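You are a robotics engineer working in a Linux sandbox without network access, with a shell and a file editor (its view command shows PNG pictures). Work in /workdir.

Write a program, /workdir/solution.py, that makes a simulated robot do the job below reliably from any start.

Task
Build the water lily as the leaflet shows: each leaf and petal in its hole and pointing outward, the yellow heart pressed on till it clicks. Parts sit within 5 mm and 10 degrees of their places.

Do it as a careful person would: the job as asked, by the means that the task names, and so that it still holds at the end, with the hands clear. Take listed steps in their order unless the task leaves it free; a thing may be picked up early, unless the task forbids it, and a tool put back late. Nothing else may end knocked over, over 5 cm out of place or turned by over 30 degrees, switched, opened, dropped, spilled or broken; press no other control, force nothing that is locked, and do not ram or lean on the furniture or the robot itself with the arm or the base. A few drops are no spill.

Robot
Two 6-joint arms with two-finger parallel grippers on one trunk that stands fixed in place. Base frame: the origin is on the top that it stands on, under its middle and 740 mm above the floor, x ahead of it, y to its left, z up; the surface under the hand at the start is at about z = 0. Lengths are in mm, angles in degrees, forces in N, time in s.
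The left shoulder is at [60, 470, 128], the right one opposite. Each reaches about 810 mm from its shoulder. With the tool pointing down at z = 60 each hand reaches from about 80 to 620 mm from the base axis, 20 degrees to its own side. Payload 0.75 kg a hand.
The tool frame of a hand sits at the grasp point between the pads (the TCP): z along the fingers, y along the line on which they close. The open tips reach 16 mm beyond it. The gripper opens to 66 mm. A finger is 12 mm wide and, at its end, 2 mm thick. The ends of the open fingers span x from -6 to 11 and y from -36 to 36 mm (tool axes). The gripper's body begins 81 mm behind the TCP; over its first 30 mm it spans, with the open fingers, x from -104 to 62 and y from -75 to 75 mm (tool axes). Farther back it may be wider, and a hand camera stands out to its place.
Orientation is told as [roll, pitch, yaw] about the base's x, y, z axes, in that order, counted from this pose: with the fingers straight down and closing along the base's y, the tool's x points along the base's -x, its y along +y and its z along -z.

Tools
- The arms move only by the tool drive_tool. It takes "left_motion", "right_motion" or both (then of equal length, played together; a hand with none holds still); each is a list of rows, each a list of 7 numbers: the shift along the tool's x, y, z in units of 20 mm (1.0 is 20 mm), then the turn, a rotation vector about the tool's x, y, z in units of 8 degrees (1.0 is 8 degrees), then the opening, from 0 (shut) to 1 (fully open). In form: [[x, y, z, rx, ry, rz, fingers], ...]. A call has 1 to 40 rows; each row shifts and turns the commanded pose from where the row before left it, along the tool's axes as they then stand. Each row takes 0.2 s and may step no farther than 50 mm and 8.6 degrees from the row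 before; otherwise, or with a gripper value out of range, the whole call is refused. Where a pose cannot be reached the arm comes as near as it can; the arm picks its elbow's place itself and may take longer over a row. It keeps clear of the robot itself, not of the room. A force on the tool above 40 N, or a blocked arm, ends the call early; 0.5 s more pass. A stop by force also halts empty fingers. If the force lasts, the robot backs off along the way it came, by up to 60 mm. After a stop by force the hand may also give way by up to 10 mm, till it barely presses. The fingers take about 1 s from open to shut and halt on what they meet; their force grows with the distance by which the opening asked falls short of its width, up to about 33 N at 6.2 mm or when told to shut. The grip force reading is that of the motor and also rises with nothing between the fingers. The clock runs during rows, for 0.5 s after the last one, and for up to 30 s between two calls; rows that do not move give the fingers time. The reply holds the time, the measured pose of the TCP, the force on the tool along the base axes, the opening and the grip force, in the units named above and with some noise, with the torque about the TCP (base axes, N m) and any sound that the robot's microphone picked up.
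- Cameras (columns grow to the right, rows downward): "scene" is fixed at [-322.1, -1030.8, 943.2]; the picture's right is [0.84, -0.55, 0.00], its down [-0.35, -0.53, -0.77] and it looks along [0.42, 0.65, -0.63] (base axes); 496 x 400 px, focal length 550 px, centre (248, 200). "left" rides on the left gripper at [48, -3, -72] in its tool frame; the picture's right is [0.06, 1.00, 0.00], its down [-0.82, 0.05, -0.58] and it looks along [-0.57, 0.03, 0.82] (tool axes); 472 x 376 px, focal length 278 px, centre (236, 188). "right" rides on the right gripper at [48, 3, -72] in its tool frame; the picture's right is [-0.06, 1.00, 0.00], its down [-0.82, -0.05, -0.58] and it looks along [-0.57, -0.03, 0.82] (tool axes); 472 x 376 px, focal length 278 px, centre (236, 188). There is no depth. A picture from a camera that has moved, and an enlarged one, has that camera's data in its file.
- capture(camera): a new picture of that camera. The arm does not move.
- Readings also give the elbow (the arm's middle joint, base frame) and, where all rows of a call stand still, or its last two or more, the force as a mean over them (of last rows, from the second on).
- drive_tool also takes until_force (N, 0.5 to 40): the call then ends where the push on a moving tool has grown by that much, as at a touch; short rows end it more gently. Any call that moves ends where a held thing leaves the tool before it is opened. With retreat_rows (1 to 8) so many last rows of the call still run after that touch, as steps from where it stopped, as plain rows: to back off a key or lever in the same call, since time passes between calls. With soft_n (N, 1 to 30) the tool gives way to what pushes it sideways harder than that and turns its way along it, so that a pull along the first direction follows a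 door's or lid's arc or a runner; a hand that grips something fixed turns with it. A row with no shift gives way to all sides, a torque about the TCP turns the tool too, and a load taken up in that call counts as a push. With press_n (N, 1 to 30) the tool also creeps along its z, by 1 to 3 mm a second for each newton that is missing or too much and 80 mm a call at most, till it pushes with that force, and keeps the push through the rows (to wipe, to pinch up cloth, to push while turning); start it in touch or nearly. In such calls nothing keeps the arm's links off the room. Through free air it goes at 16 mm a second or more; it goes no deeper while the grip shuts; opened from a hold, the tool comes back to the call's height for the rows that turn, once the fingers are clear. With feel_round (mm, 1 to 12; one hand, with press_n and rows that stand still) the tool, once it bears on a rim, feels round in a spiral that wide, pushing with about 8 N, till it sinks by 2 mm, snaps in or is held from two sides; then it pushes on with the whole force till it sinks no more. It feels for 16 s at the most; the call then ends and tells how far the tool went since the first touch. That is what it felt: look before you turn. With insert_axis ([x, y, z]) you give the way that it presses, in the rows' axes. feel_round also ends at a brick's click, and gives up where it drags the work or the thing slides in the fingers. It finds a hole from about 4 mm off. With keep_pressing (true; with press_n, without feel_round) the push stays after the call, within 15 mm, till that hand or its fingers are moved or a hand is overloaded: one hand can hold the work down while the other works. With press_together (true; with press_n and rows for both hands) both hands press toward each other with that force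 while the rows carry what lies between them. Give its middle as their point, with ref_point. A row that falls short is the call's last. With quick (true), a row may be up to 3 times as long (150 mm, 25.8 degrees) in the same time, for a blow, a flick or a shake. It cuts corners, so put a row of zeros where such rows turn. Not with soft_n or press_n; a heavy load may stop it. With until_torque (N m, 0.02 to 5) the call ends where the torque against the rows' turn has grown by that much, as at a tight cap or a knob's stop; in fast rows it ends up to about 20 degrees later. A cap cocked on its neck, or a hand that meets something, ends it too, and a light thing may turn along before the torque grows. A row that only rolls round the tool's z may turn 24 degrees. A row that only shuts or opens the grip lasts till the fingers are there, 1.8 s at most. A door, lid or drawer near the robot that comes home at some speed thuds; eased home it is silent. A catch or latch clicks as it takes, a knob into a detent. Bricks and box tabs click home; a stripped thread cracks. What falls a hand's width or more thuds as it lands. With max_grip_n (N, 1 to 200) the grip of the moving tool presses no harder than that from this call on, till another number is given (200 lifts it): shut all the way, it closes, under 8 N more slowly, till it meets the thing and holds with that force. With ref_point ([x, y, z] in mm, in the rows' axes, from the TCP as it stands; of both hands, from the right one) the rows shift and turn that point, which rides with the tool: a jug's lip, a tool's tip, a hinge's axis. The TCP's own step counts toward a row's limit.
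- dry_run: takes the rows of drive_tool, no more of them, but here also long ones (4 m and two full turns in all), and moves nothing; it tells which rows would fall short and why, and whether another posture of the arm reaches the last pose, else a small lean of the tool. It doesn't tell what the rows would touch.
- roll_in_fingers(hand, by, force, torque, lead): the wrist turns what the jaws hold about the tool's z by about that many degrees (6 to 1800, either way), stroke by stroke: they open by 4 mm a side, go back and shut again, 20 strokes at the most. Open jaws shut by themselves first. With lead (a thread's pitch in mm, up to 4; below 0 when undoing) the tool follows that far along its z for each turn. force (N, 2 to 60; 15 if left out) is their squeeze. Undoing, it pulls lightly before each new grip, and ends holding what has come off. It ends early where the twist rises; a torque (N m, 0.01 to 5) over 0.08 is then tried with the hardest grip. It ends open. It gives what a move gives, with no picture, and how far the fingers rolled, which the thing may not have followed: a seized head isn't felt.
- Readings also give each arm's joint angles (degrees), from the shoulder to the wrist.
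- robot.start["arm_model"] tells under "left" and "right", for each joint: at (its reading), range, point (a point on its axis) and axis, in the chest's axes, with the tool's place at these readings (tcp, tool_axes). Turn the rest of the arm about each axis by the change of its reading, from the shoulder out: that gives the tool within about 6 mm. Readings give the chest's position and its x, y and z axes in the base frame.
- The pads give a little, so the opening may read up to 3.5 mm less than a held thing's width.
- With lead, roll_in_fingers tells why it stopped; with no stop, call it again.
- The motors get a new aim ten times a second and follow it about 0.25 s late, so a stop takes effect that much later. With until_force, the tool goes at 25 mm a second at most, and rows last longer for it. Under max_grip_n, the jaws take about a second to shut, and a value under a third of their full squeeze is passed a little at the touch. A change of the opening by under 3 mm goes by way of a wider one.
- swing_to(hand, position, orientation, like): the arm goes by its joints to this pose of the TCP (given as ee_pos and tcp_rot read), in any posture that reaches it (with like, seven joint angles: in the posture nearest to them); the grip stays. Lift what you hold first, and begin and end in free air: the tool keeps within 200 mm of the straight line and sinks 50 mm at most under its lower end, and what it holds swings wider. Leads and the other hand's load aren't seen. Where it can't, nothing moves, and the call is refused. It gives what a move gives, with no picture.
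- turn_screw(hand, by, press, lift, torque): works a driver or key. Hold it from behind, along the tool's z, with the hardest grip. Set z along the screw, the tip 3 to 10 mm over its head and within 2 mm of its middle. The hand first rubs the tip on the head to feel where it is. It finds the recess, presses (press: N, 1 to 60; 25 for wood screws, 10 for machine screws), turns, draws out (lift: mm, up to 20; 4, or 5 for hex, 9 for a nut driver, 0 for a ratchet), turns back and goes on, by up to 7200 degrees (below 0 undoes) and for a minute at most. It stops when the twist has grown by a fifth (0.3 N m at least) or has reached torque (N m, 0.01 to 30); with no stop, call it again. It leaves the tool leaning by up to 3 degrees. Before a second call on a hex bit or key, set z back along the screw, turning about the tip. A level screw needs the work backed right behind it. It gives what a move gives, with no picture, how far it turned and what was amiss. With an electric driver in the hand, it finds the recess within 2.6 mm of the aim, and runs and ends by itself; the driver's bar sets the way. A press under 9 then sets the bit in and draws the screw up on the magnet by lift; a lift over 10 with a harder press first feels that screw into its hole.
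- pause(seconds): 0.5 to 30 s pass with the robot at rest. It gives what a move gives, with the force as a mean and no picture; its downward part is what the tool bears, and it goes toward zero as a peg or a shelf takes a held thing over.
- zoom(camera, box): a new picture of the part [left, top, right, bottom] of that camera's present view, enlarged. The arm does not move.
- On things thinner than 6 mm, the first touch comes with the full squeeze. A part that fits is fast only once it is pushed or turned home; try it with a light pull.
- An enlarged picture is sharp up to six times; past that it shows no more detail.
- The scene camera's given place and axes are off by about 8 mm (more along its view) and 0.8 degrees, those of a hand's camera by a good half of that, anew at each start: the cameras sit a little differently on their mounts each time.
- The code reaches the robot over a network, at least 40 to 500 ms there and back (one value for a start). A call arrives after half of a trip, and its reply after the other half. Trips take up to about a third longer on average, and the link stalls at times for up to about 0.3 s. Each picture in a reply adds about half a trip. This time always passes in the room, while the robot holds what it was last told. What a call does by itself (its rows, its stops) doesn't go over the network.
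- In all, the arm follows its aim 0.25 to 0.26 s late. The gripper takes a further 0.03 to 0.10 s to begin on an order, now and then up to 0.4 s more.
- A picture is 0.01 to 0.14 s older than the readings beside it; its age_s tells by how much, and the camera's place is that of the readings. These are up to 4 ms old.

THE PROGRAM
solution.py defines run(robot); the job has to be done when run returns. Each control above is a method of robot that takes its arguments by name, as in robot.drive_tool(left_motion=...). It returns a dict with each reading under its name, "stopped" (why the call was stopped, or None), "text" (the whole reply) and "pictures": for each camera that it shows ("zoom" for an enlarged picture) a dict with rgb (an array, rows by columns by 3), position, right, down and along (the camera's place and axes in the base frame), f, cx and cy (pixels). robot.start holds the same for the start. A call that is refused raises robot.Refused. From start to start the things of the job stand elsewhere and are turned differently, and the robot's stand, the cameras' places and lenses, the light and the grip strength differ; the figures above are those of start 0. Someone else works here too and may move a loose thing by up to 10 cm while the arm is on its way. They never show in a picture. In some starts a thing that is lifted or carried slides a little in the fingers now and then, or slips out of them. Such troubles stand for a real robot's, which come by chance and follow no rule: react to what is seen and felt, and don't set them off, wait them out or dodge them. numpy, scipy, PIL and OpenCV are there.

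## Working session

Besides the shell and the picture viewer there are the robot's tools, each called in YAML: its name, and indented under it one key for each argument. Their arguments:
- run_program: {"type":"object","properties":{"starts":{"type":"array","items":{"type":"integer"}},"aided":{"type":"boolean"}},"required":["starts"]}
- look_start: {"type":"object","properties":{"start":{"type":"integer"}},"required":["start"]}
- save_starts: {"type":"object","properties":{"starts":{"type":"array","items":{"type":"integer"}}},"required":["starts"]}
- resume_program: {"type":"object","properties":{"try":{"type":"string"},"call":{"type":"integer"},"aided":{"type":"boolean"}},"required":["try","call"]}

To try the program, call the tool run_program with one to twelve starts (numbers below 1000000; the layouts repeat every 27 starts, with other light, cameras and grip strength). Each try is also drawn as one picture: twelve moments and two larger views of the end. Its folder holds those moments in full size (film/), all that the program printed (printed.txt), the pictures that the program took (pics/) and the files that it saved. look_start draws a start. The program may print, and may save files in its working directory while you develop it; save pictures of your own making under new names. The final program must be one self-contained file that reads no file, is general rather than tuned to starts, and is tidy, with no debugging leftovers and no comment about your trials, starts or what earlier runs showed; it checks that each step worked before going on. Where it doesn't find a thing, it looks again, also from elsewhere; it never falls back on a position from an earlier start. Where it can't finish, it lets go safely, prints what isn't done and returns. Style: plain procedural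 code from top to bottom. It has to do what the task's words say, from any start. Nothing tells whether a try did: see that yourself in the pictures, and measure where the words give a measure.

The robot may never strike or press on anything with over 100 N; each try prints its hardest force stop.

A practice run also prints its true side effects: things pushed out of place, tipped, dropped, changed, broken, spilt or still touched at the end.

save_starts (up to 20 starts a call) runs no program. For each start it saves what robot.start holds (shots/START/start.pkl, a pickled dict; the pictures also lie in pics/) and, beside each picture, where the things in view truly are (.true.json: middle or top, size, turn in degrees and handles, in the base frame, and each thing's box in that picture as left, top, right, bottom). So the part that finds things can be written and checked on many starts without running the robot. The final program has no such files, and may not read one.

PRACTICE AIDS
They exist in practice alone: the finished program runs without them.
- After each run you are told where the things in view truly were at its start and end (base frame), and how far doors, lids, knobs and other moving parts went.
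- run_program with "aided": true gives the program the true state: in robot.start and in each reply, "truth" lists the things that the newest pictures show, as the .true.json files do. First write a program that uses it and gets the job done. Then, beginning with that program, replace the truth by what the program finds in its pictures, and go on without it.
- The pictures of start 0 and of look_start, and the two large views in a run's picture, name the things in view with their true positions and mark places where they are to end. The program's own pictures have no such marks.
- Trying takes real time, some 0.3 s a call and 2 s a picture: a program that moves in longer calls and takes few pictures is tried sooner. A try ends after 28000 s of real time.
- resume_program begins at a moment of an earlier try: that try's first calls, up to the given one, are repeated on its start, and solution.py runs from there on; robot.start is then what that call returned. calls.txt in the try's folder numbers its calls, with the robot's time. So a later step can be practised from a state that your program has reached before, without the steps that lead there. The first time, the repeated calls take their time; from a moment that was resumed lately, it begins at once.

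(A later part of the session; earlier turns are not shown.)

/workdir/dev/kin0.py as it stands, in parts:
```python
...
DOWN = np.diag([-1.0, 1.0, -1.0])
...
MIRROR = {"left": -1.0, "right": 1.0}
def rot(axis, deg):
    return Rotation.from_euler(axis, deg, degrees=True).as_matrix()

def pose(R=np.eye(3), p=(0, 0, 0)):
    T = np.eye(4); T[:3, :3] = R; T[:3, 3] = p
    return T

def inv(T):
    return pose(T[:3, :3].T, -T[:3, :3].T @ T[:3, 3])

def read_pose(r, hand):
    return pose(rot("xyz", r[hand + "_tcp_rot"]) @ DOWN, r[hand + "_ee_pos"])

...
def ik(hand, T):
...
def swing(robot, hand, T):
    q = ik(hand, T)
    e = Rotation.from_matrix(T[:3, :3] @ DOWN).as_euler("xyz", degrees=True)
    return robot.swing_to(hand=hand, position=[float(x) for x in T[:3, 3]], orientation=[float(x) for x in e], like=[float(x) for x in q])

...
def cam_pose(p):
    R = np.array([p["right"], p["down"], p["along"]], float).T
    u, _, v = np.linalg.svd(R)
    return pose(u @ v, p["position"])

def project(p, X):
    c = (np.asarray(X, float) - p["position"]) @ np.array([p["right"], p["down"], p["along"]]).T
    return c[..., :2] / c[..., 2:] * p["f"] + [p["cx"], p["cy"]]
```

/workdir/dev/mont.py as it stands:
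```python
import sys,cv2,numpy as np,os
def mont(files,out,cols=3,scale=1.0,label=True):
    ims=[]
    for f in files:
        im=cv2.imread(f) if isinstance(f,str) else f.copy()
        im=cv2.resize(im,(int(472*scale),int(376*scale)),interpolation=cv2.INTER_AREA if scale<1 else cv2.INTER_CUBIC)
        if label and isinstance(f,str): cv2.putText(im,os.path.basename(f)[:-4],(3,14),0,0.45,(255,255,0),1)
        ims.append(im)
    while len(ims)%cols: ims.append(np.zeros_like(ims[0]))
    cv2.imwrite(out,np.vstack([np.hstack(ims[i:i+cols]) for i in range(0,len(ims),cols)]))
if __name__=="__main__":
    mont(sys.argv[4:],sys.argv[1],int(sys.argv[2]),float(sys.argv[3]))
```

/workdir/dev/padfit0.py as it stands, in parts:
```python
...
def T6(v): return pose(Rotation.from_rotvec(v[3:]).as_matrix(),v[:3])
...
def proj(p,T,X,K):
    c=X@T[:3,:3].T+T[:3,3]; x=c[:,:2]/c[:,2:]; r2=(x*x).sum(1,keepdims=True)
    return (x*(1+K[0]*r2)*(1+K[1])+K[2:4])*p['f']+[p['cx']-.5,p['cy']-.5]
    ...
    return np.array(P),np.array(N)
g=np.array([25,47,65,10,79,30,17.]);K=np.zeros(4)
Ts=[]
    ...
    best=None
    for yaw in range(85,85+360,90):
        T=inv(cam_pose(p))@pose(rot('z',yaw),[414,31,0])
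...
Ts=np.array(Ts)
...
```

View /workdir/tmp/m.png

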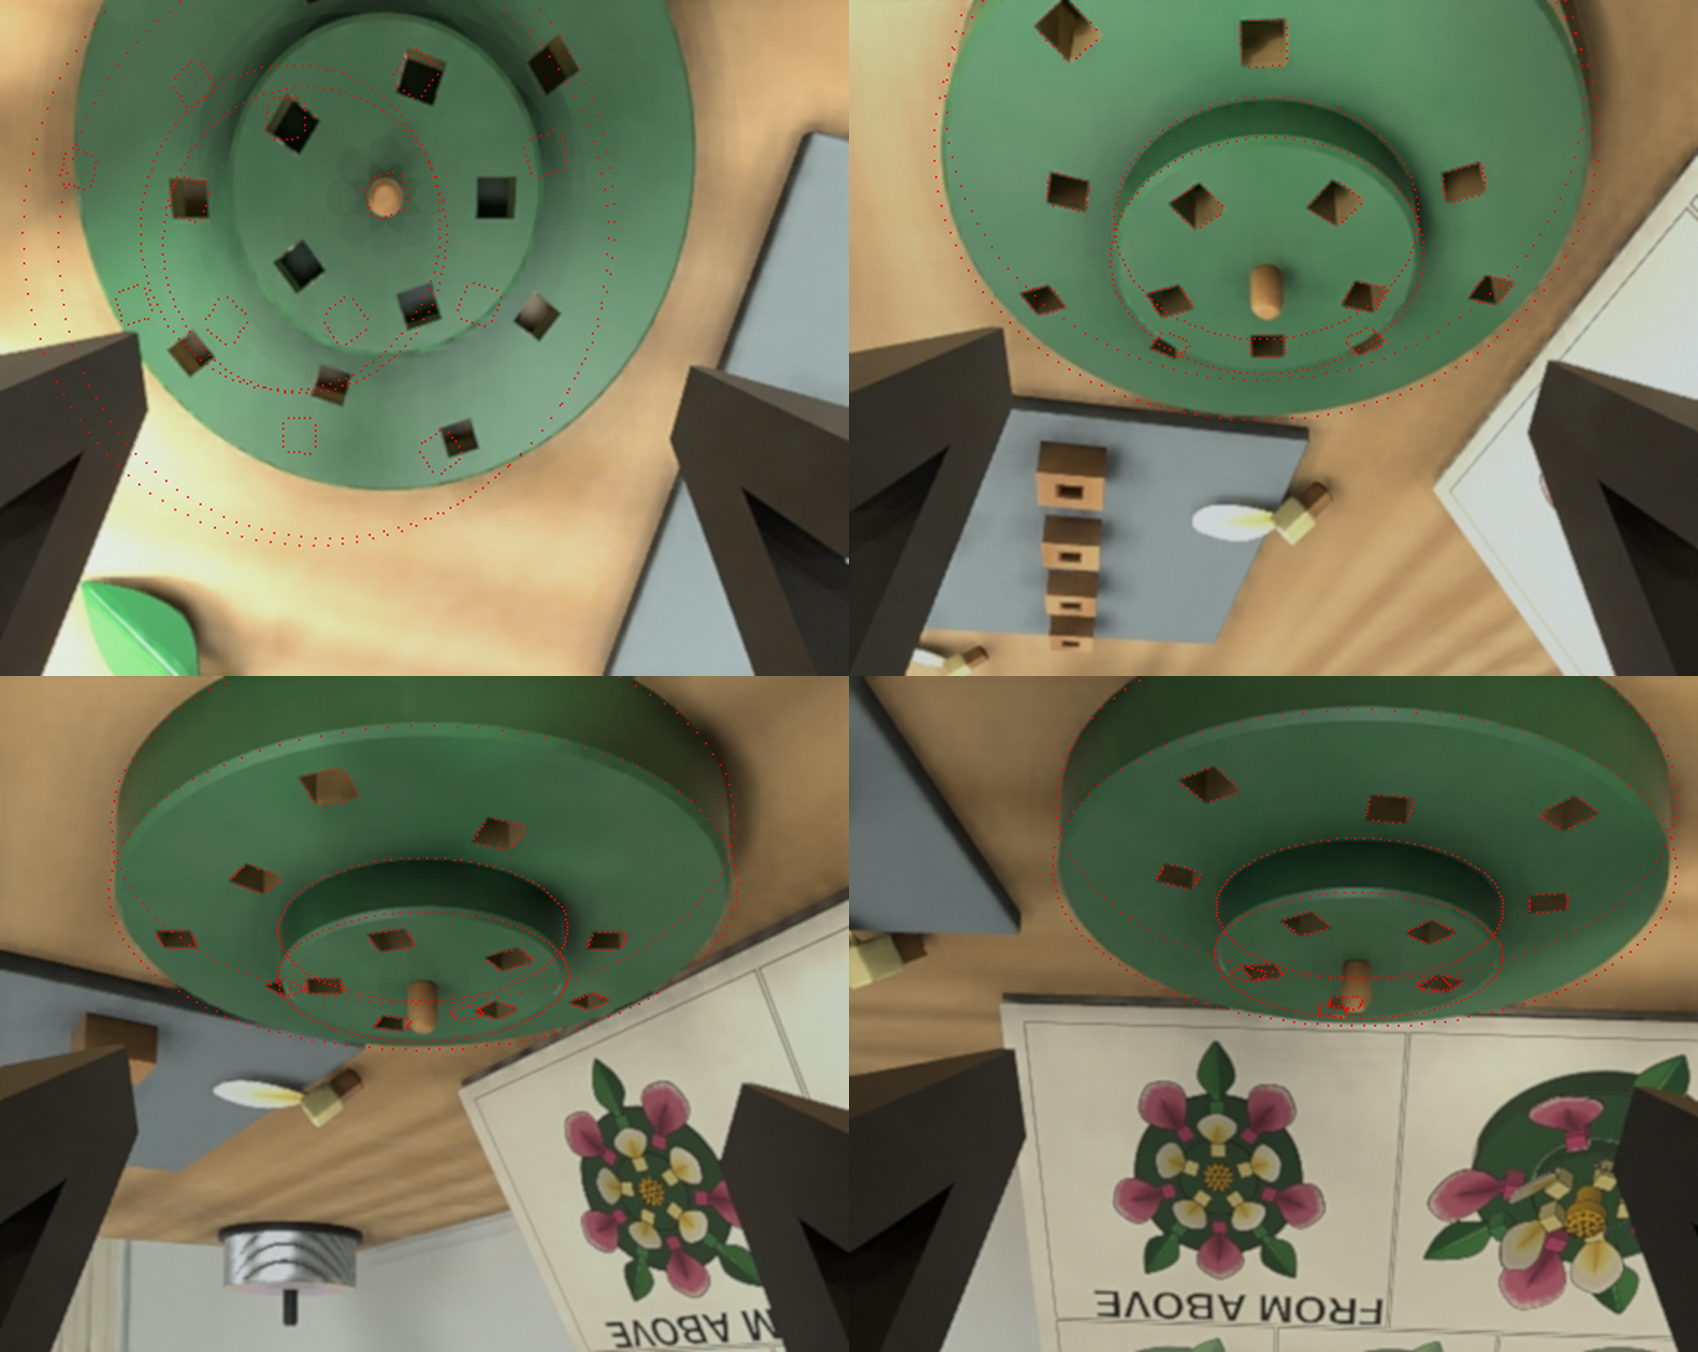

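```bash
cd /workdir/dev; sed -i 's/g=np.array(\[25,47,65,10,79,30,17.\])/g=np.array([26.5,50,66,9.4,79,31,18.])/; s/for yaw in range(85,85+360,90)/for yaw in (352,355,358)/; s/for p in l\[.zoom.\]:/for p in l["zoom"]+[l["full"]]:/' padfit0.py
cat >> padfit0.py <<'EOF'
ims=[]
for i in (5,6,1):
  for j in (1,2):
    p=L[i]['zoom'][j]; im=cv2.resize(p['rgb'][...,::-1],None,fx=2,fy=2).copy()
    a=np.radians(np.arange(0,360,3)); 
    for u in proj(p,T6(Ts[i]),np.vstack([ring(79,17),ring(78,18),ring(79,0),ring(38,30),ring(37,31),ring(38,18),ring(4,31)[::8],ring(4,43)[::8],ring(2.5,45)[::8]]),K): cv2.circle(im,(int(round(u[0]*2+.5)),int(round(u[1]*2+.5))),1,(0,0,255),-1)
    ims.append(im)
mont(ims[:4],'../tmp/m.png',2,1.8)
EOF
python3 padfit0.py; python3 -c "
import pickle,cv2
from mont import mont
L=pickle.load(open('../runs/006_start3/log.pkl','rb'))
mont([L[i]['zoom'][0]['rgb'][...,::-1] for i in (21,14,37,29,45,62)],'../tmp/m2.png',3,1.3)
"
```

```text
121.64088796021991 358 8
45.04914575798931 358 13
63.80374091455052 355 11
57.8680610005583 355 11
122.22017668906967 355 9
82.53441040009311 358 13
76.78447536114673 355 12
[26.503 49.98  66.     9.355 79.    31.04  18.   ] [-0.004 -0.006  0.     0.   ] 0.23547829659249903 5486
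[26.508 49.985 66.     9.351 79.    31.008 18.   ] [-0.002 -0.004  0.     0.   ] 0.22594295536630216 5562
[26.508 49.992 66.     9.353 79.    30.987 18.   ] [-0.001 -0.003  0.     0.   ] 0.23885276073940656 5491
[26.509 49.994 66.     9.353 79.    30.984 18.   ] [-0.001 -0.003  0.     0.   ] 0.24525860047356884 5471
[26.506 49.991 66.     9.352 79.    30.984 18.   ] [-0.001 -0.003  0.     0.   ] 0.2466053494282796 5472
[413.154  38.988  -4.791] [-4.208  2.773  0.722]
[410.451  33.727  -4.172] [-4.593  3.369 -0.574]
[413.308  44.042 -11.974] [-3.158  2.914  0.283]
[409.88   45.81  -11.194] [-3.142  2.572  0.344]
[407.561  30.628  -2.859] [-4.5    2.697 -0.078]
[414.676  27.243  -3.931] [-4.845  2.959 -1.756]
[420.52   53.958 -11.057] [-2.092  1.518  0.396]
```

View /workdir/tmp/m.png

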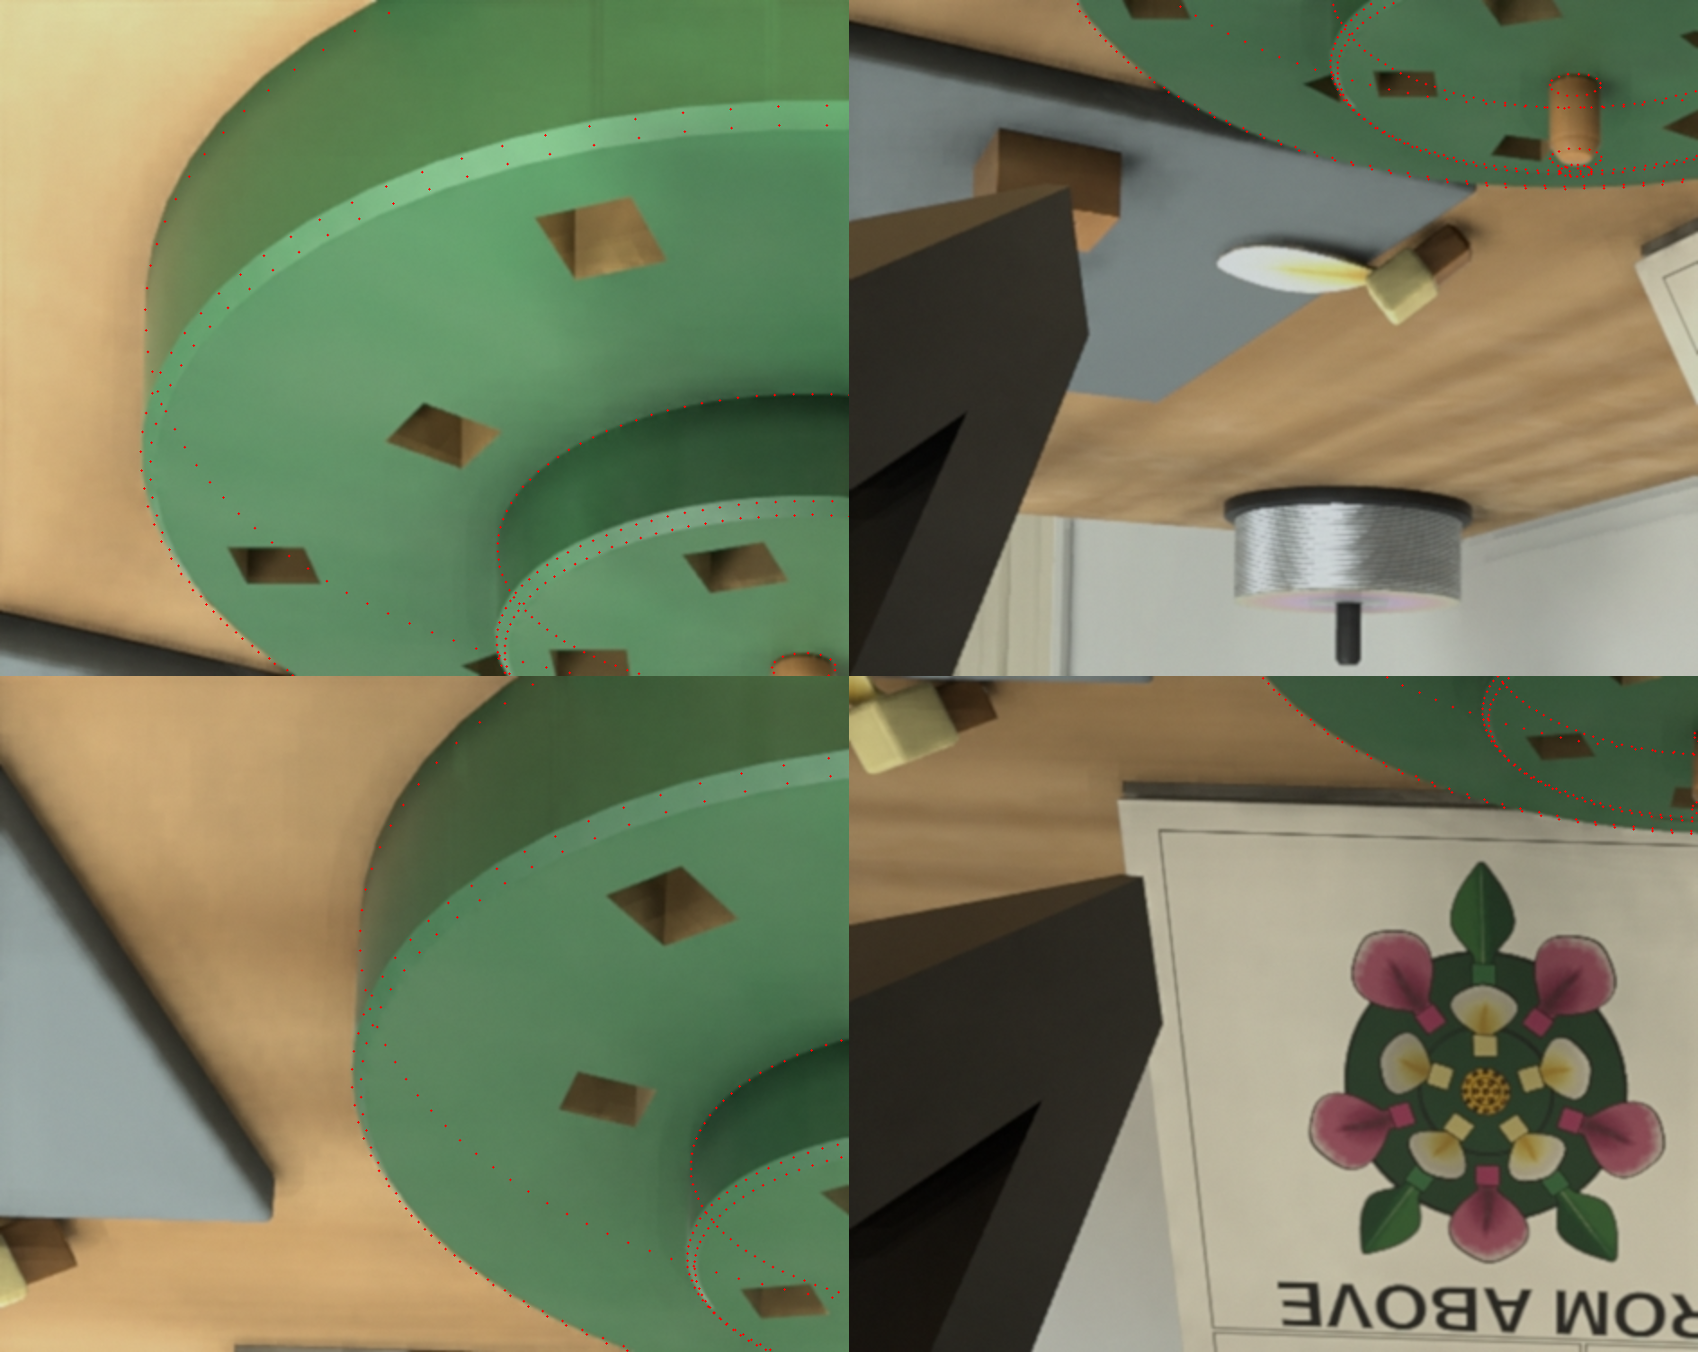

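View /workdir/tmp/m2.png

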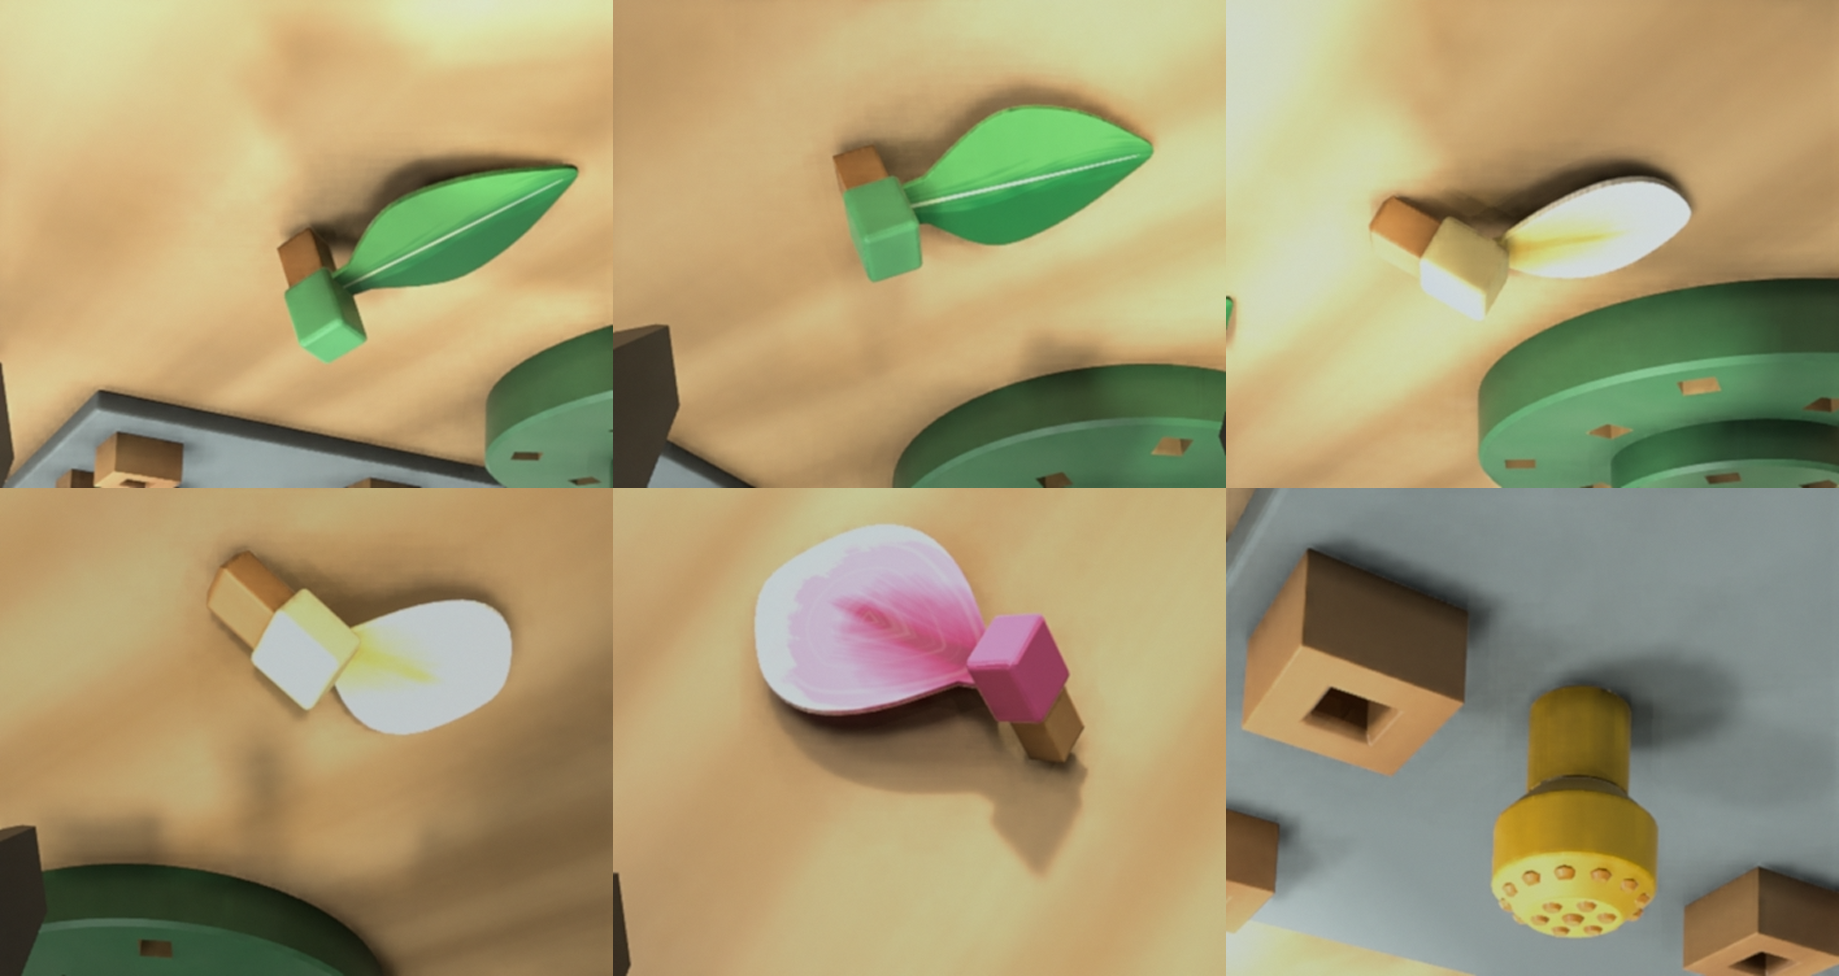

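```bash
cd /workdir/dev; cat > partfit0.py <<'EOF'
import sys
from kin0 import *
from mont import mont
from scipy.optimize import least_squares
from scipy.interpolate import CubicSpline
from scipy.ndimage import map_coordinates
np.set_printoptions(precision=2,suppress=True,linewidth=200)
kind=sys.argv[1]
L=[l for l in pickle.load(open('../runs/006_start3/log.pkl','rb')) if l['tag']==kind]
def T6(v): return pose(Rotation.from_rotvec(v[3:]).as_matrix(),v[:3])
def v6(T): return np.r_[T[:3,3],Rotation.from_matrix(T[:3,:3]).as_rotvec()]
def proj(p,T,X):
    c=X@T[:3,:3].T+T[:3,3]; return c[:,:2]/c[:,2:]*p['f']+[p['cx']-.5,p['cy']-.5]
TH=np.radians([0,6,14,25,40,55,70,90,110,125,140,150,158,164,169]) if kind=='leaf' else np.radians([0,10,20,32,45,60,75,90,105,120,135,147,156,162,167 if kind=='large' else 165])
W,Y,Z,yaw,tilt,c={'leaf':(17,60,10,-31,20,[261,76,5]),'large':(23,55,31,92,39,[156,200,3]),'small':(18,35,42,-62,60,[320,173,4])}[kind]
z0=3; Ln=np.hypot(Y-6,Z-z0); al=np.arctan2(Z-z0,Y-6)
r=1/np.hypot(np.cos(TH)/(Ln/2),np.sin(TH)/W)
if kind=='leaf': r*=1-0.12*np.sin(2*TH)**2
else: r*=1-0.15*np.sin(2*TH)**2*(TH>1.6)
g=np.r_[6,15,0.8,4.5,13,1.2,z0,al,0,0,r]   # half,h,rho,peghalf,peglen,chamfer,z0,alpha,a,b
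th=np.interp(np.linspace(0,len(TH)-1,43),np.arange(len(TH)),TH); th=np.r_[-th[:0:-1],th]
def outline(g,th=th):
    rr=CubicSpline(np.r_[-TH[:0:-1],TH],np.r_[g[10:][:0:-1],g[10:]])(th)
    s=Ln/2+rr*np.cos(th); t=s/Ln; n=4*t*(1-t)*(g[8]+g[9]*(2*t-1))
    return np.c_[rr*np.sin(th),6+s*np.cos(g[7])-n*np.sin(g[7]),g[6]+s*np.sin(g[7])+n*np.cos(g[7])]
def boxhit(P,eye,lo,hi):
    d=eye-P; a=(lo-P)/d; b=(hi-P)/d
    return np.maximum(np.minimum(a,b).max(1),0)<np.maximum(a,b).min(1)
E=[]
for ax in range(3):
    for s1 in (-1,1):
        for s2 in (-1,1):
            for t in np.linspace(-.75,.75,5):
                e=np.eye(3); E.append((e[ax]*t+s1*e[(ax+1)%3]+s2*e[(ax+2)%3],e[ax],s1*e[(ax+1)%3],s2*e[(ax+2)%3]))
EP,ED,EA,EB=[np.array(x) for x in zip(*E)]
def box(cen,half,rho,eye):
    P=cen+EP*(half-rho); v=eye-P; v/=np.linalg.norm(v,axis=1)[:,None]
    a=(v*EA).sum(1); b=(v*EB).sum(1); sil=(a>0)!=(b>0)
    n=np.where(sil[:,None],abs(b)[:,None]*EA+abs(a)[:,None]*EB,EA+EB); n/=np.linalg.norm(n,axis=1)[:,None]
    return P+rho*n,ED,sil|(np.minimum(a,b)>0.15),sil
def edges(g,eye):
    O=outline(g); D=np.gradient(O,axis=0); nb=np.array([0,-np.sin(g[7]),np.cos(g[7])])
    out=np.cross(D,nb); out*=np.sign((out*(O-O.mean(0))).sum(1))[:,None]
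    side=np.sign(((eye-O)@nb)); near=((eye-O)*out).sum(1)>0
    Os=O+0.5*(side*np.where(near,-1,1))[:,None]*nb
    lo,hi=np.array([-g[0],-g[0],0]),np.array([g[0],g[0],g[1]])
    vo=~boxhit(O,eye,lo-.3,hi+.3)&~boxhit(O,eye,np.array([-5,-5,-g[4]]),np.array([5,5,0]))
    B,BD,vb,sb=box(np.array([0,0,g[1]/2]),np.array([g[0],g[0],g[1]/2]),g[2],eye)
    Q,QD,vq,sq=box(np.array([0,0,-(g[4]-g[5])/2]),np.array([g[3],g[3],(g[4]-g[5])/2]),0.1,eye)
    vq&=~boxhit(Q,eye,lo-.3,hi+.3)
    P=np.vstack([B,Q]); v=np.r_[vb,vq]
    m=O.mean(0); t=((m-P)@nb)/((eye-P)@nb); H=P+t[:,None]*(eye-P); sd=np.cross(nb,[1,0,0])
    poly=np.c_[O[:,0],O@sd].astype(np.float32)
    v&=~((t>0)&np.array([cv2.pointPolygonTest(poly,(float(h[0]),float(h@sd)),True)>-1 for h in H]))
    return np.vstack([Os,P]),np.vstack([D,BD,QD]),np.r_[vo,v],np.r_[np.ones(len(O)),np.where(sb,1,.4),np.where(sq,1,.5)]
def seg(p):
    im=p['rgb'].astype(np.float32); R,G,B=im.transpose(2,0,1); S=R+G+B+20
    m={'leaf':(G-R)/S>.08,'large':(B-G)/S>-.01,'small':(B/(R+1)>.9)}[kind]&(S>200)
    n,lab,st,ce=cv2.connectedComponentsWithStats(m.astype(np.uint8))
    j=1+np.argmax(st[1:,4]/(1+(np.linalg.norm(ce[1:]-[236,150],axis=1)/80)**4)); return ce[j]
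Ts=[]
for l in L:
    p=l['zoom'][0]; R=rot('z',yaw)@rot('x',-tilt); T=inv(cam_pose(p))@pose(R,np.array(c)-R@[0,(Y-6)/2,(max(Z,15)-13)/2]-[0,0,5])
    m=outline(g)[[21,63]].mean(0)*0+np.array([0,6+Ln/2*np.cos(al),z0+Ln/2*np.sin(al)])*(1.1 if kind=='small' else .85)
    d=seg(p)-proj(p,T,m[None])[0]; T[:2,3]+=d*T[2,3]/p['f']; Ts.append(v6(T))
    p['im']=cv2.GaussianBlur(p['rgb'].astype(np.float32),(0,0),1)
    im=p['im']; s=im.sum(2,keepdims=True)+30; p['F']=np.dstack([im/s*600,np.log(s)*25])
Ts=np.array(Ts); T0=Ts.copy(); g0=g.copy()
for it,rng in enumerate((6,5,4,3,3,2.5,2,2,1.5,1.5,1,1,.7,.7,.5,.5)):
    obs=[]
    for i,l in enumerate(L):
        p=l['zoom'][0]; T=T6(Ts[i]); eye=inv(T)[:3,3]; P,D,vis,w=edges(g,eye)
        u=proj(p,T,P); t=proj(p,T,P+.01*D)-u; t/=np.linalg.norm(t,axis=1)[:,None]; n=t[:,::-1]*[1,-1]
        ww=rng*p['f']/T[2,3]; s=np.arange(-ww,ww+.01,.2); q=u[:,None]+s[None,:,None]*n[:,None]
        val=np.stack([map_coordinates(p['F'][...,k],[q[...,1],q[...,0]],order=3) for k in range(4)],-1)
        d=np.linalg.norm(np.gradient(val,axis=1),axis=2)*5; j=(d*(1-.3*(s/ww)**2)).argmax(1)
        ok=vis&(d.max(1)>1)&(j>0)&(j<len(s)-1)&(u>8).all(1)&(u<[464,368]).all(1)
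        obs.append((p,ok,q[np.arange(len(j)),j][ok],n[ok],w[ok],eye))
    free=np.arange(1,len(g)) if it>=2 else np.arange(0)
    def one(g,i,v,P=None):
        p,ok,q,n,w,eye=obs[i]
        if P is None: P=edges(g,eye)[0]
        return ((proj(p,T6(v),P[ok])-q)*n).sum(1)*w*T0[i][2]/p['f']
    for k in range(3):
        rows=[];rs=[]
        for i in range(len(L)):
            P=edges(g,obs[i][5])[0]; r0=one(g,i,Ts[i],P); J=np.zeros((len(r0),len(free)+6*len(L)))
            for a,f in enumerate(free):
                gg=g.copy(); gg[f]+=1e-4; J[:,a]=(one(gg,i,Ts[i])-r0)/1e-4
            for a in range(6):
                v=Ts[i].copy(); v[a]+=1e-5; J[:,len(free)+6*i+a]=(one(g,i,v,P)-r0)/1e-5
            w=1/np.sqrt(1+(r0/(rng*.25))**2)/(rng*.3); rows.append(J*w[:,None]); rs.append(r0*w)
        pw=np.r_[np.array([0,.5,3,1,.5,3,.5,10,.5,.5]+[.3]*len(TH))[free],np.tile([.1,.1,.15,30,30,30],len(L))]
        rows.append(np.diag(pw)); rs.append(pw*np.r_[(g-g0)[free],(Ts-T0).ravel()])
        dx=np.linalg.lstsq(np.vstack(rows),-np.concatenate(rs),rcond=None)[0]
        g[free]+=dx[:len(free)]; Ts+=dx[len(free):].reshape(-1,6)
print(kind,g,np.median(abs(np.concatenate([one(g,i,Ts[i]) for i in range(len(L))]))))
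O=outline(g); print(O.min(0),O.max(0))
ims=[]
for i,l in enumerate(L):
    p=l['zoom'][0]; im=p['rgb'][...,::-1].copy(); T=T6(Ts[i]); P,D,vis,w=edges(g,inv(T)[:3,3])
    for u in proj(p,T,P[vis]): cv2.circle(im,(int(round(u[0])),int(round(u[1]))),1,(255,0,0),-1)
    ims.append(im)
mont(ims,f'../tmp/{kind}.png',6,.66)
pickle.dump((g,Ts,outline(g,TH),outline(g,np.linspace(0,TH[-1],400))),open(f'fit_{kind}.pkl','wb'))
EOF
export OMP_NUM_THREADS=1 OPENBLAS_NUM_THREADS=1; (python3 partfit0.py leaf & python3 partfit0.py small; python3 partfit0.py large; wait); python3 -c "
import cv2,numpy as np
cv2.imwrite('../tmp/m.png',np.vstack([cv2.imread(f'../tmp/{k}.png') for k in ('leaf','large','small')]))"
```

```text
leaf [ 6.   13.57  1.06  4.15 12.68  1.21  1.97  0.09 -0.09 -0.05 23.8  22.37 19.8  17.45 15.66 14.79 14.64 15.5  17.34 18.51 19.49 20.51 21.78 23.1  25.2 ] 0.04358222329565121
[-16.29   8.48   2.19] [16.29 56.81  6.6 ]
small [ 6.   13.93  1.46  4.29 12.22  1.22  9.68  0.83 -0.    0.42 15.27 15.09 14.69 14.48 14.61 15.33 16.31 17.09 17.64 18.01 18.73 19.71 20.84 21.88 22.54] 0.05120721237861372
[-17.24   7.76  11.5 ] [17.24 32.45 39.11]
large [ 6.   13.82  1.29  4.13 12.66  1.21  7.55  0.45  0.24 -0.33 21.75 21.41 20.83 20.46 20.62 21.37 21.91 21.98 21.52 21.13 21.35 22.05 23.1  24.19 25.42] 0.041624955537037864
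[-21.98   9.06   9.16] [21.98 51.02 29.24]
```

View /workdir/tmp/m.png

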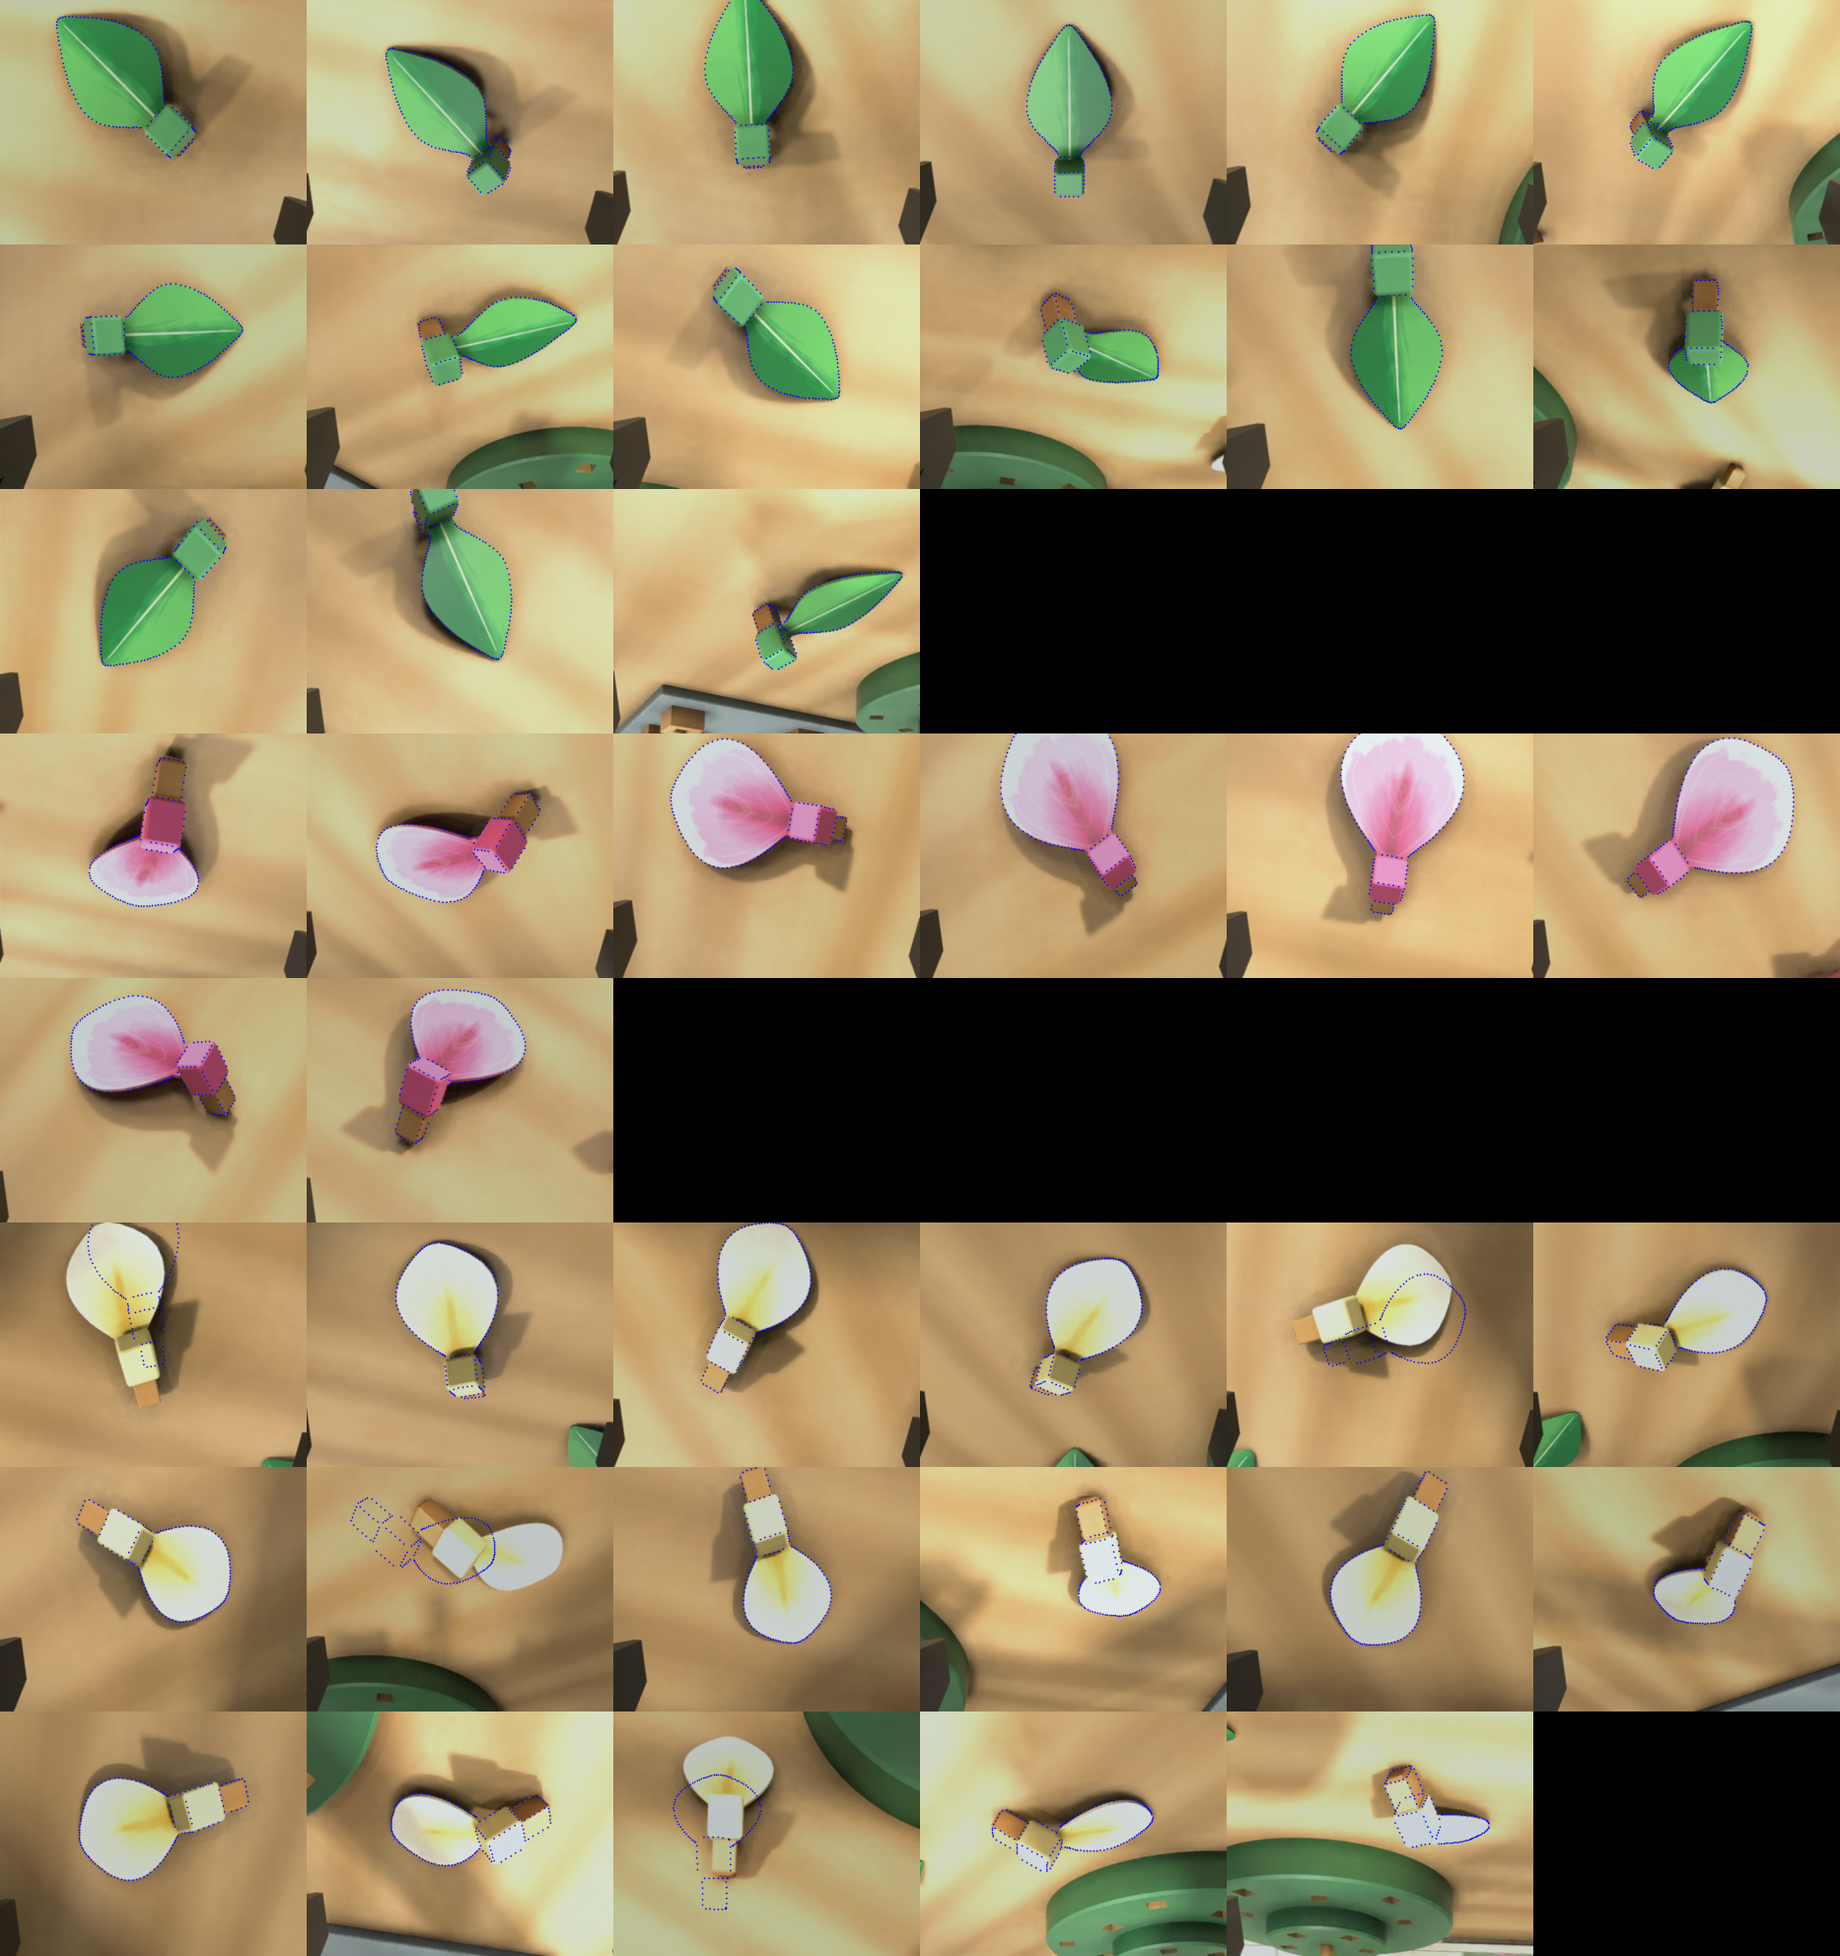

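```bash
cd /workdir; cat dev/kin0.py > solution.py; cat >> solution.py <<'EOF'
def run(robot):
    t0=time.time()
    s=robot.start
    X={h:inv(read_pose(s,h))@cam_pose(s["pictures"][h]) for h in ("left","right")}
    log=[]; rng=np.random.default_rng(int(abs(s["left_ee_pos"][0]*10)))
    known={}
    def note(r):
        for t in r.get("truth",[]):
            if t["name"] in("lily pad","petal board","leaf board","lily leaflet"): known[t["name"]]=t
    note(s)
    park={h:pose(DOWN,[330,-450*MIRROR[h],230]) for h in X}
    for h in X:
        swing(robot,h,park[h]); note(robot.capture(camera=h))
    note(robot.capture(camera="scene"))
    for h in X:
        n=0
        while n<30:
            names=[k for k in known if "leaflet" not in k]
            name=names[rng.integers(len(names))]; c=np.array(known[name]["centre"])
            yaw=rng.uniform(-180,180); R=rot("z",yaw)@rot("y",rng.uniform(-45,40))@rot("x",rng.uniform(-10,10))@DOWN
            C=R@X[h][:3,:3]; d=C@np.array([0,-0.3,1]); d/=np.linalg.norm(d)
            T=pose(C,c-d*rng.uniform(170,330))@inv(X[h]); q=ik(h,T)
            pts=np.array([[0,36,16],[0,-36,16],[-104,75,-81],[-104,-75,-81],[62,75,-72],[62,-75,-72],[0,0,-240]])@T[:3,:3].T+T[:3,3]
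            if q is None or abs(q[6])>170 or abs(q[4])>100 or not 15<q[5]<122 or not 25<q[3]<150 or pts[:,2].min()<75 or pts[:,0].max()>490 or pts[:,0].min()<130: continue
            try: r=swing(robot,h,T)
            except robot.Refused as e:
                print("refused",e); continue
            r=robot.pause(seconds=0.5); n+=1
            Cw=read_pose(r,h)@X[h]
            v=(inv(Cw)@np.r_[c,1])[:3]; u=v[:2]/v[2]*278.1+[236,188]; k=100*278/v[2]
            rr=robot.capture(camera=h); note(rr); pics=[rr["pictures"][h]]
            if name=="lily pad":
                box=[max(0,u[0]-k),max(0,u[1]-k),min(472,u[0]+k),min(376,u[1]+k)]
                pics.append(robot.zoom(camera=h,box=[float(b) for b in box])["pictures"]["zoom"])
            log.append(dict(tag=name,truth=dict(known),hand=h,T=T,r={k:v for k,v in r.items() if k not in("truth",)},pics=pics))
        swing(robot,h,park[h])
    swing(robot,"right",pose(rot("z",90)@rot("y",-65)@DOWN,[300,-90,170]))
    for yaw,o in ((0,1),(-90,1),(-90,0.2),(-180,0.2),(-45,0.2)):
        swing(robot,"left",pose(rot("z",yaw)@DOWN,[300,200,110]))
        r=robot.drive_tool(left_motion=[[0]*6+[o]])
        pics=[robot.capture(camera="right")["pictures"]["right"]]
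        for z,k in ((-80,115),(-20,50)):
            u=project(pics[0],(read_pose(r,"left")@[0,0,z,1])[:3])
            pics.append(robot.zoom(camera="right",box=[float(b) for b in [max(0,u[0]-k),max(0,u[1]-k),min(472,u[0]+k),min(376,u[1]+k)]])["pictures"]["zoom"])
        log.append(dict(tag="gripper",r=r,pics=pics))
    pickle.dump(log,open("log.pkl","wb"))
    print("real",time.time()-t0, time.ctime(t0))
EOF
(sleep 45; top -b -n 2 | head -30 > /workdir/tmp/top.txt) > /dev/null 2>&1 &
```

```text
(no output)
```

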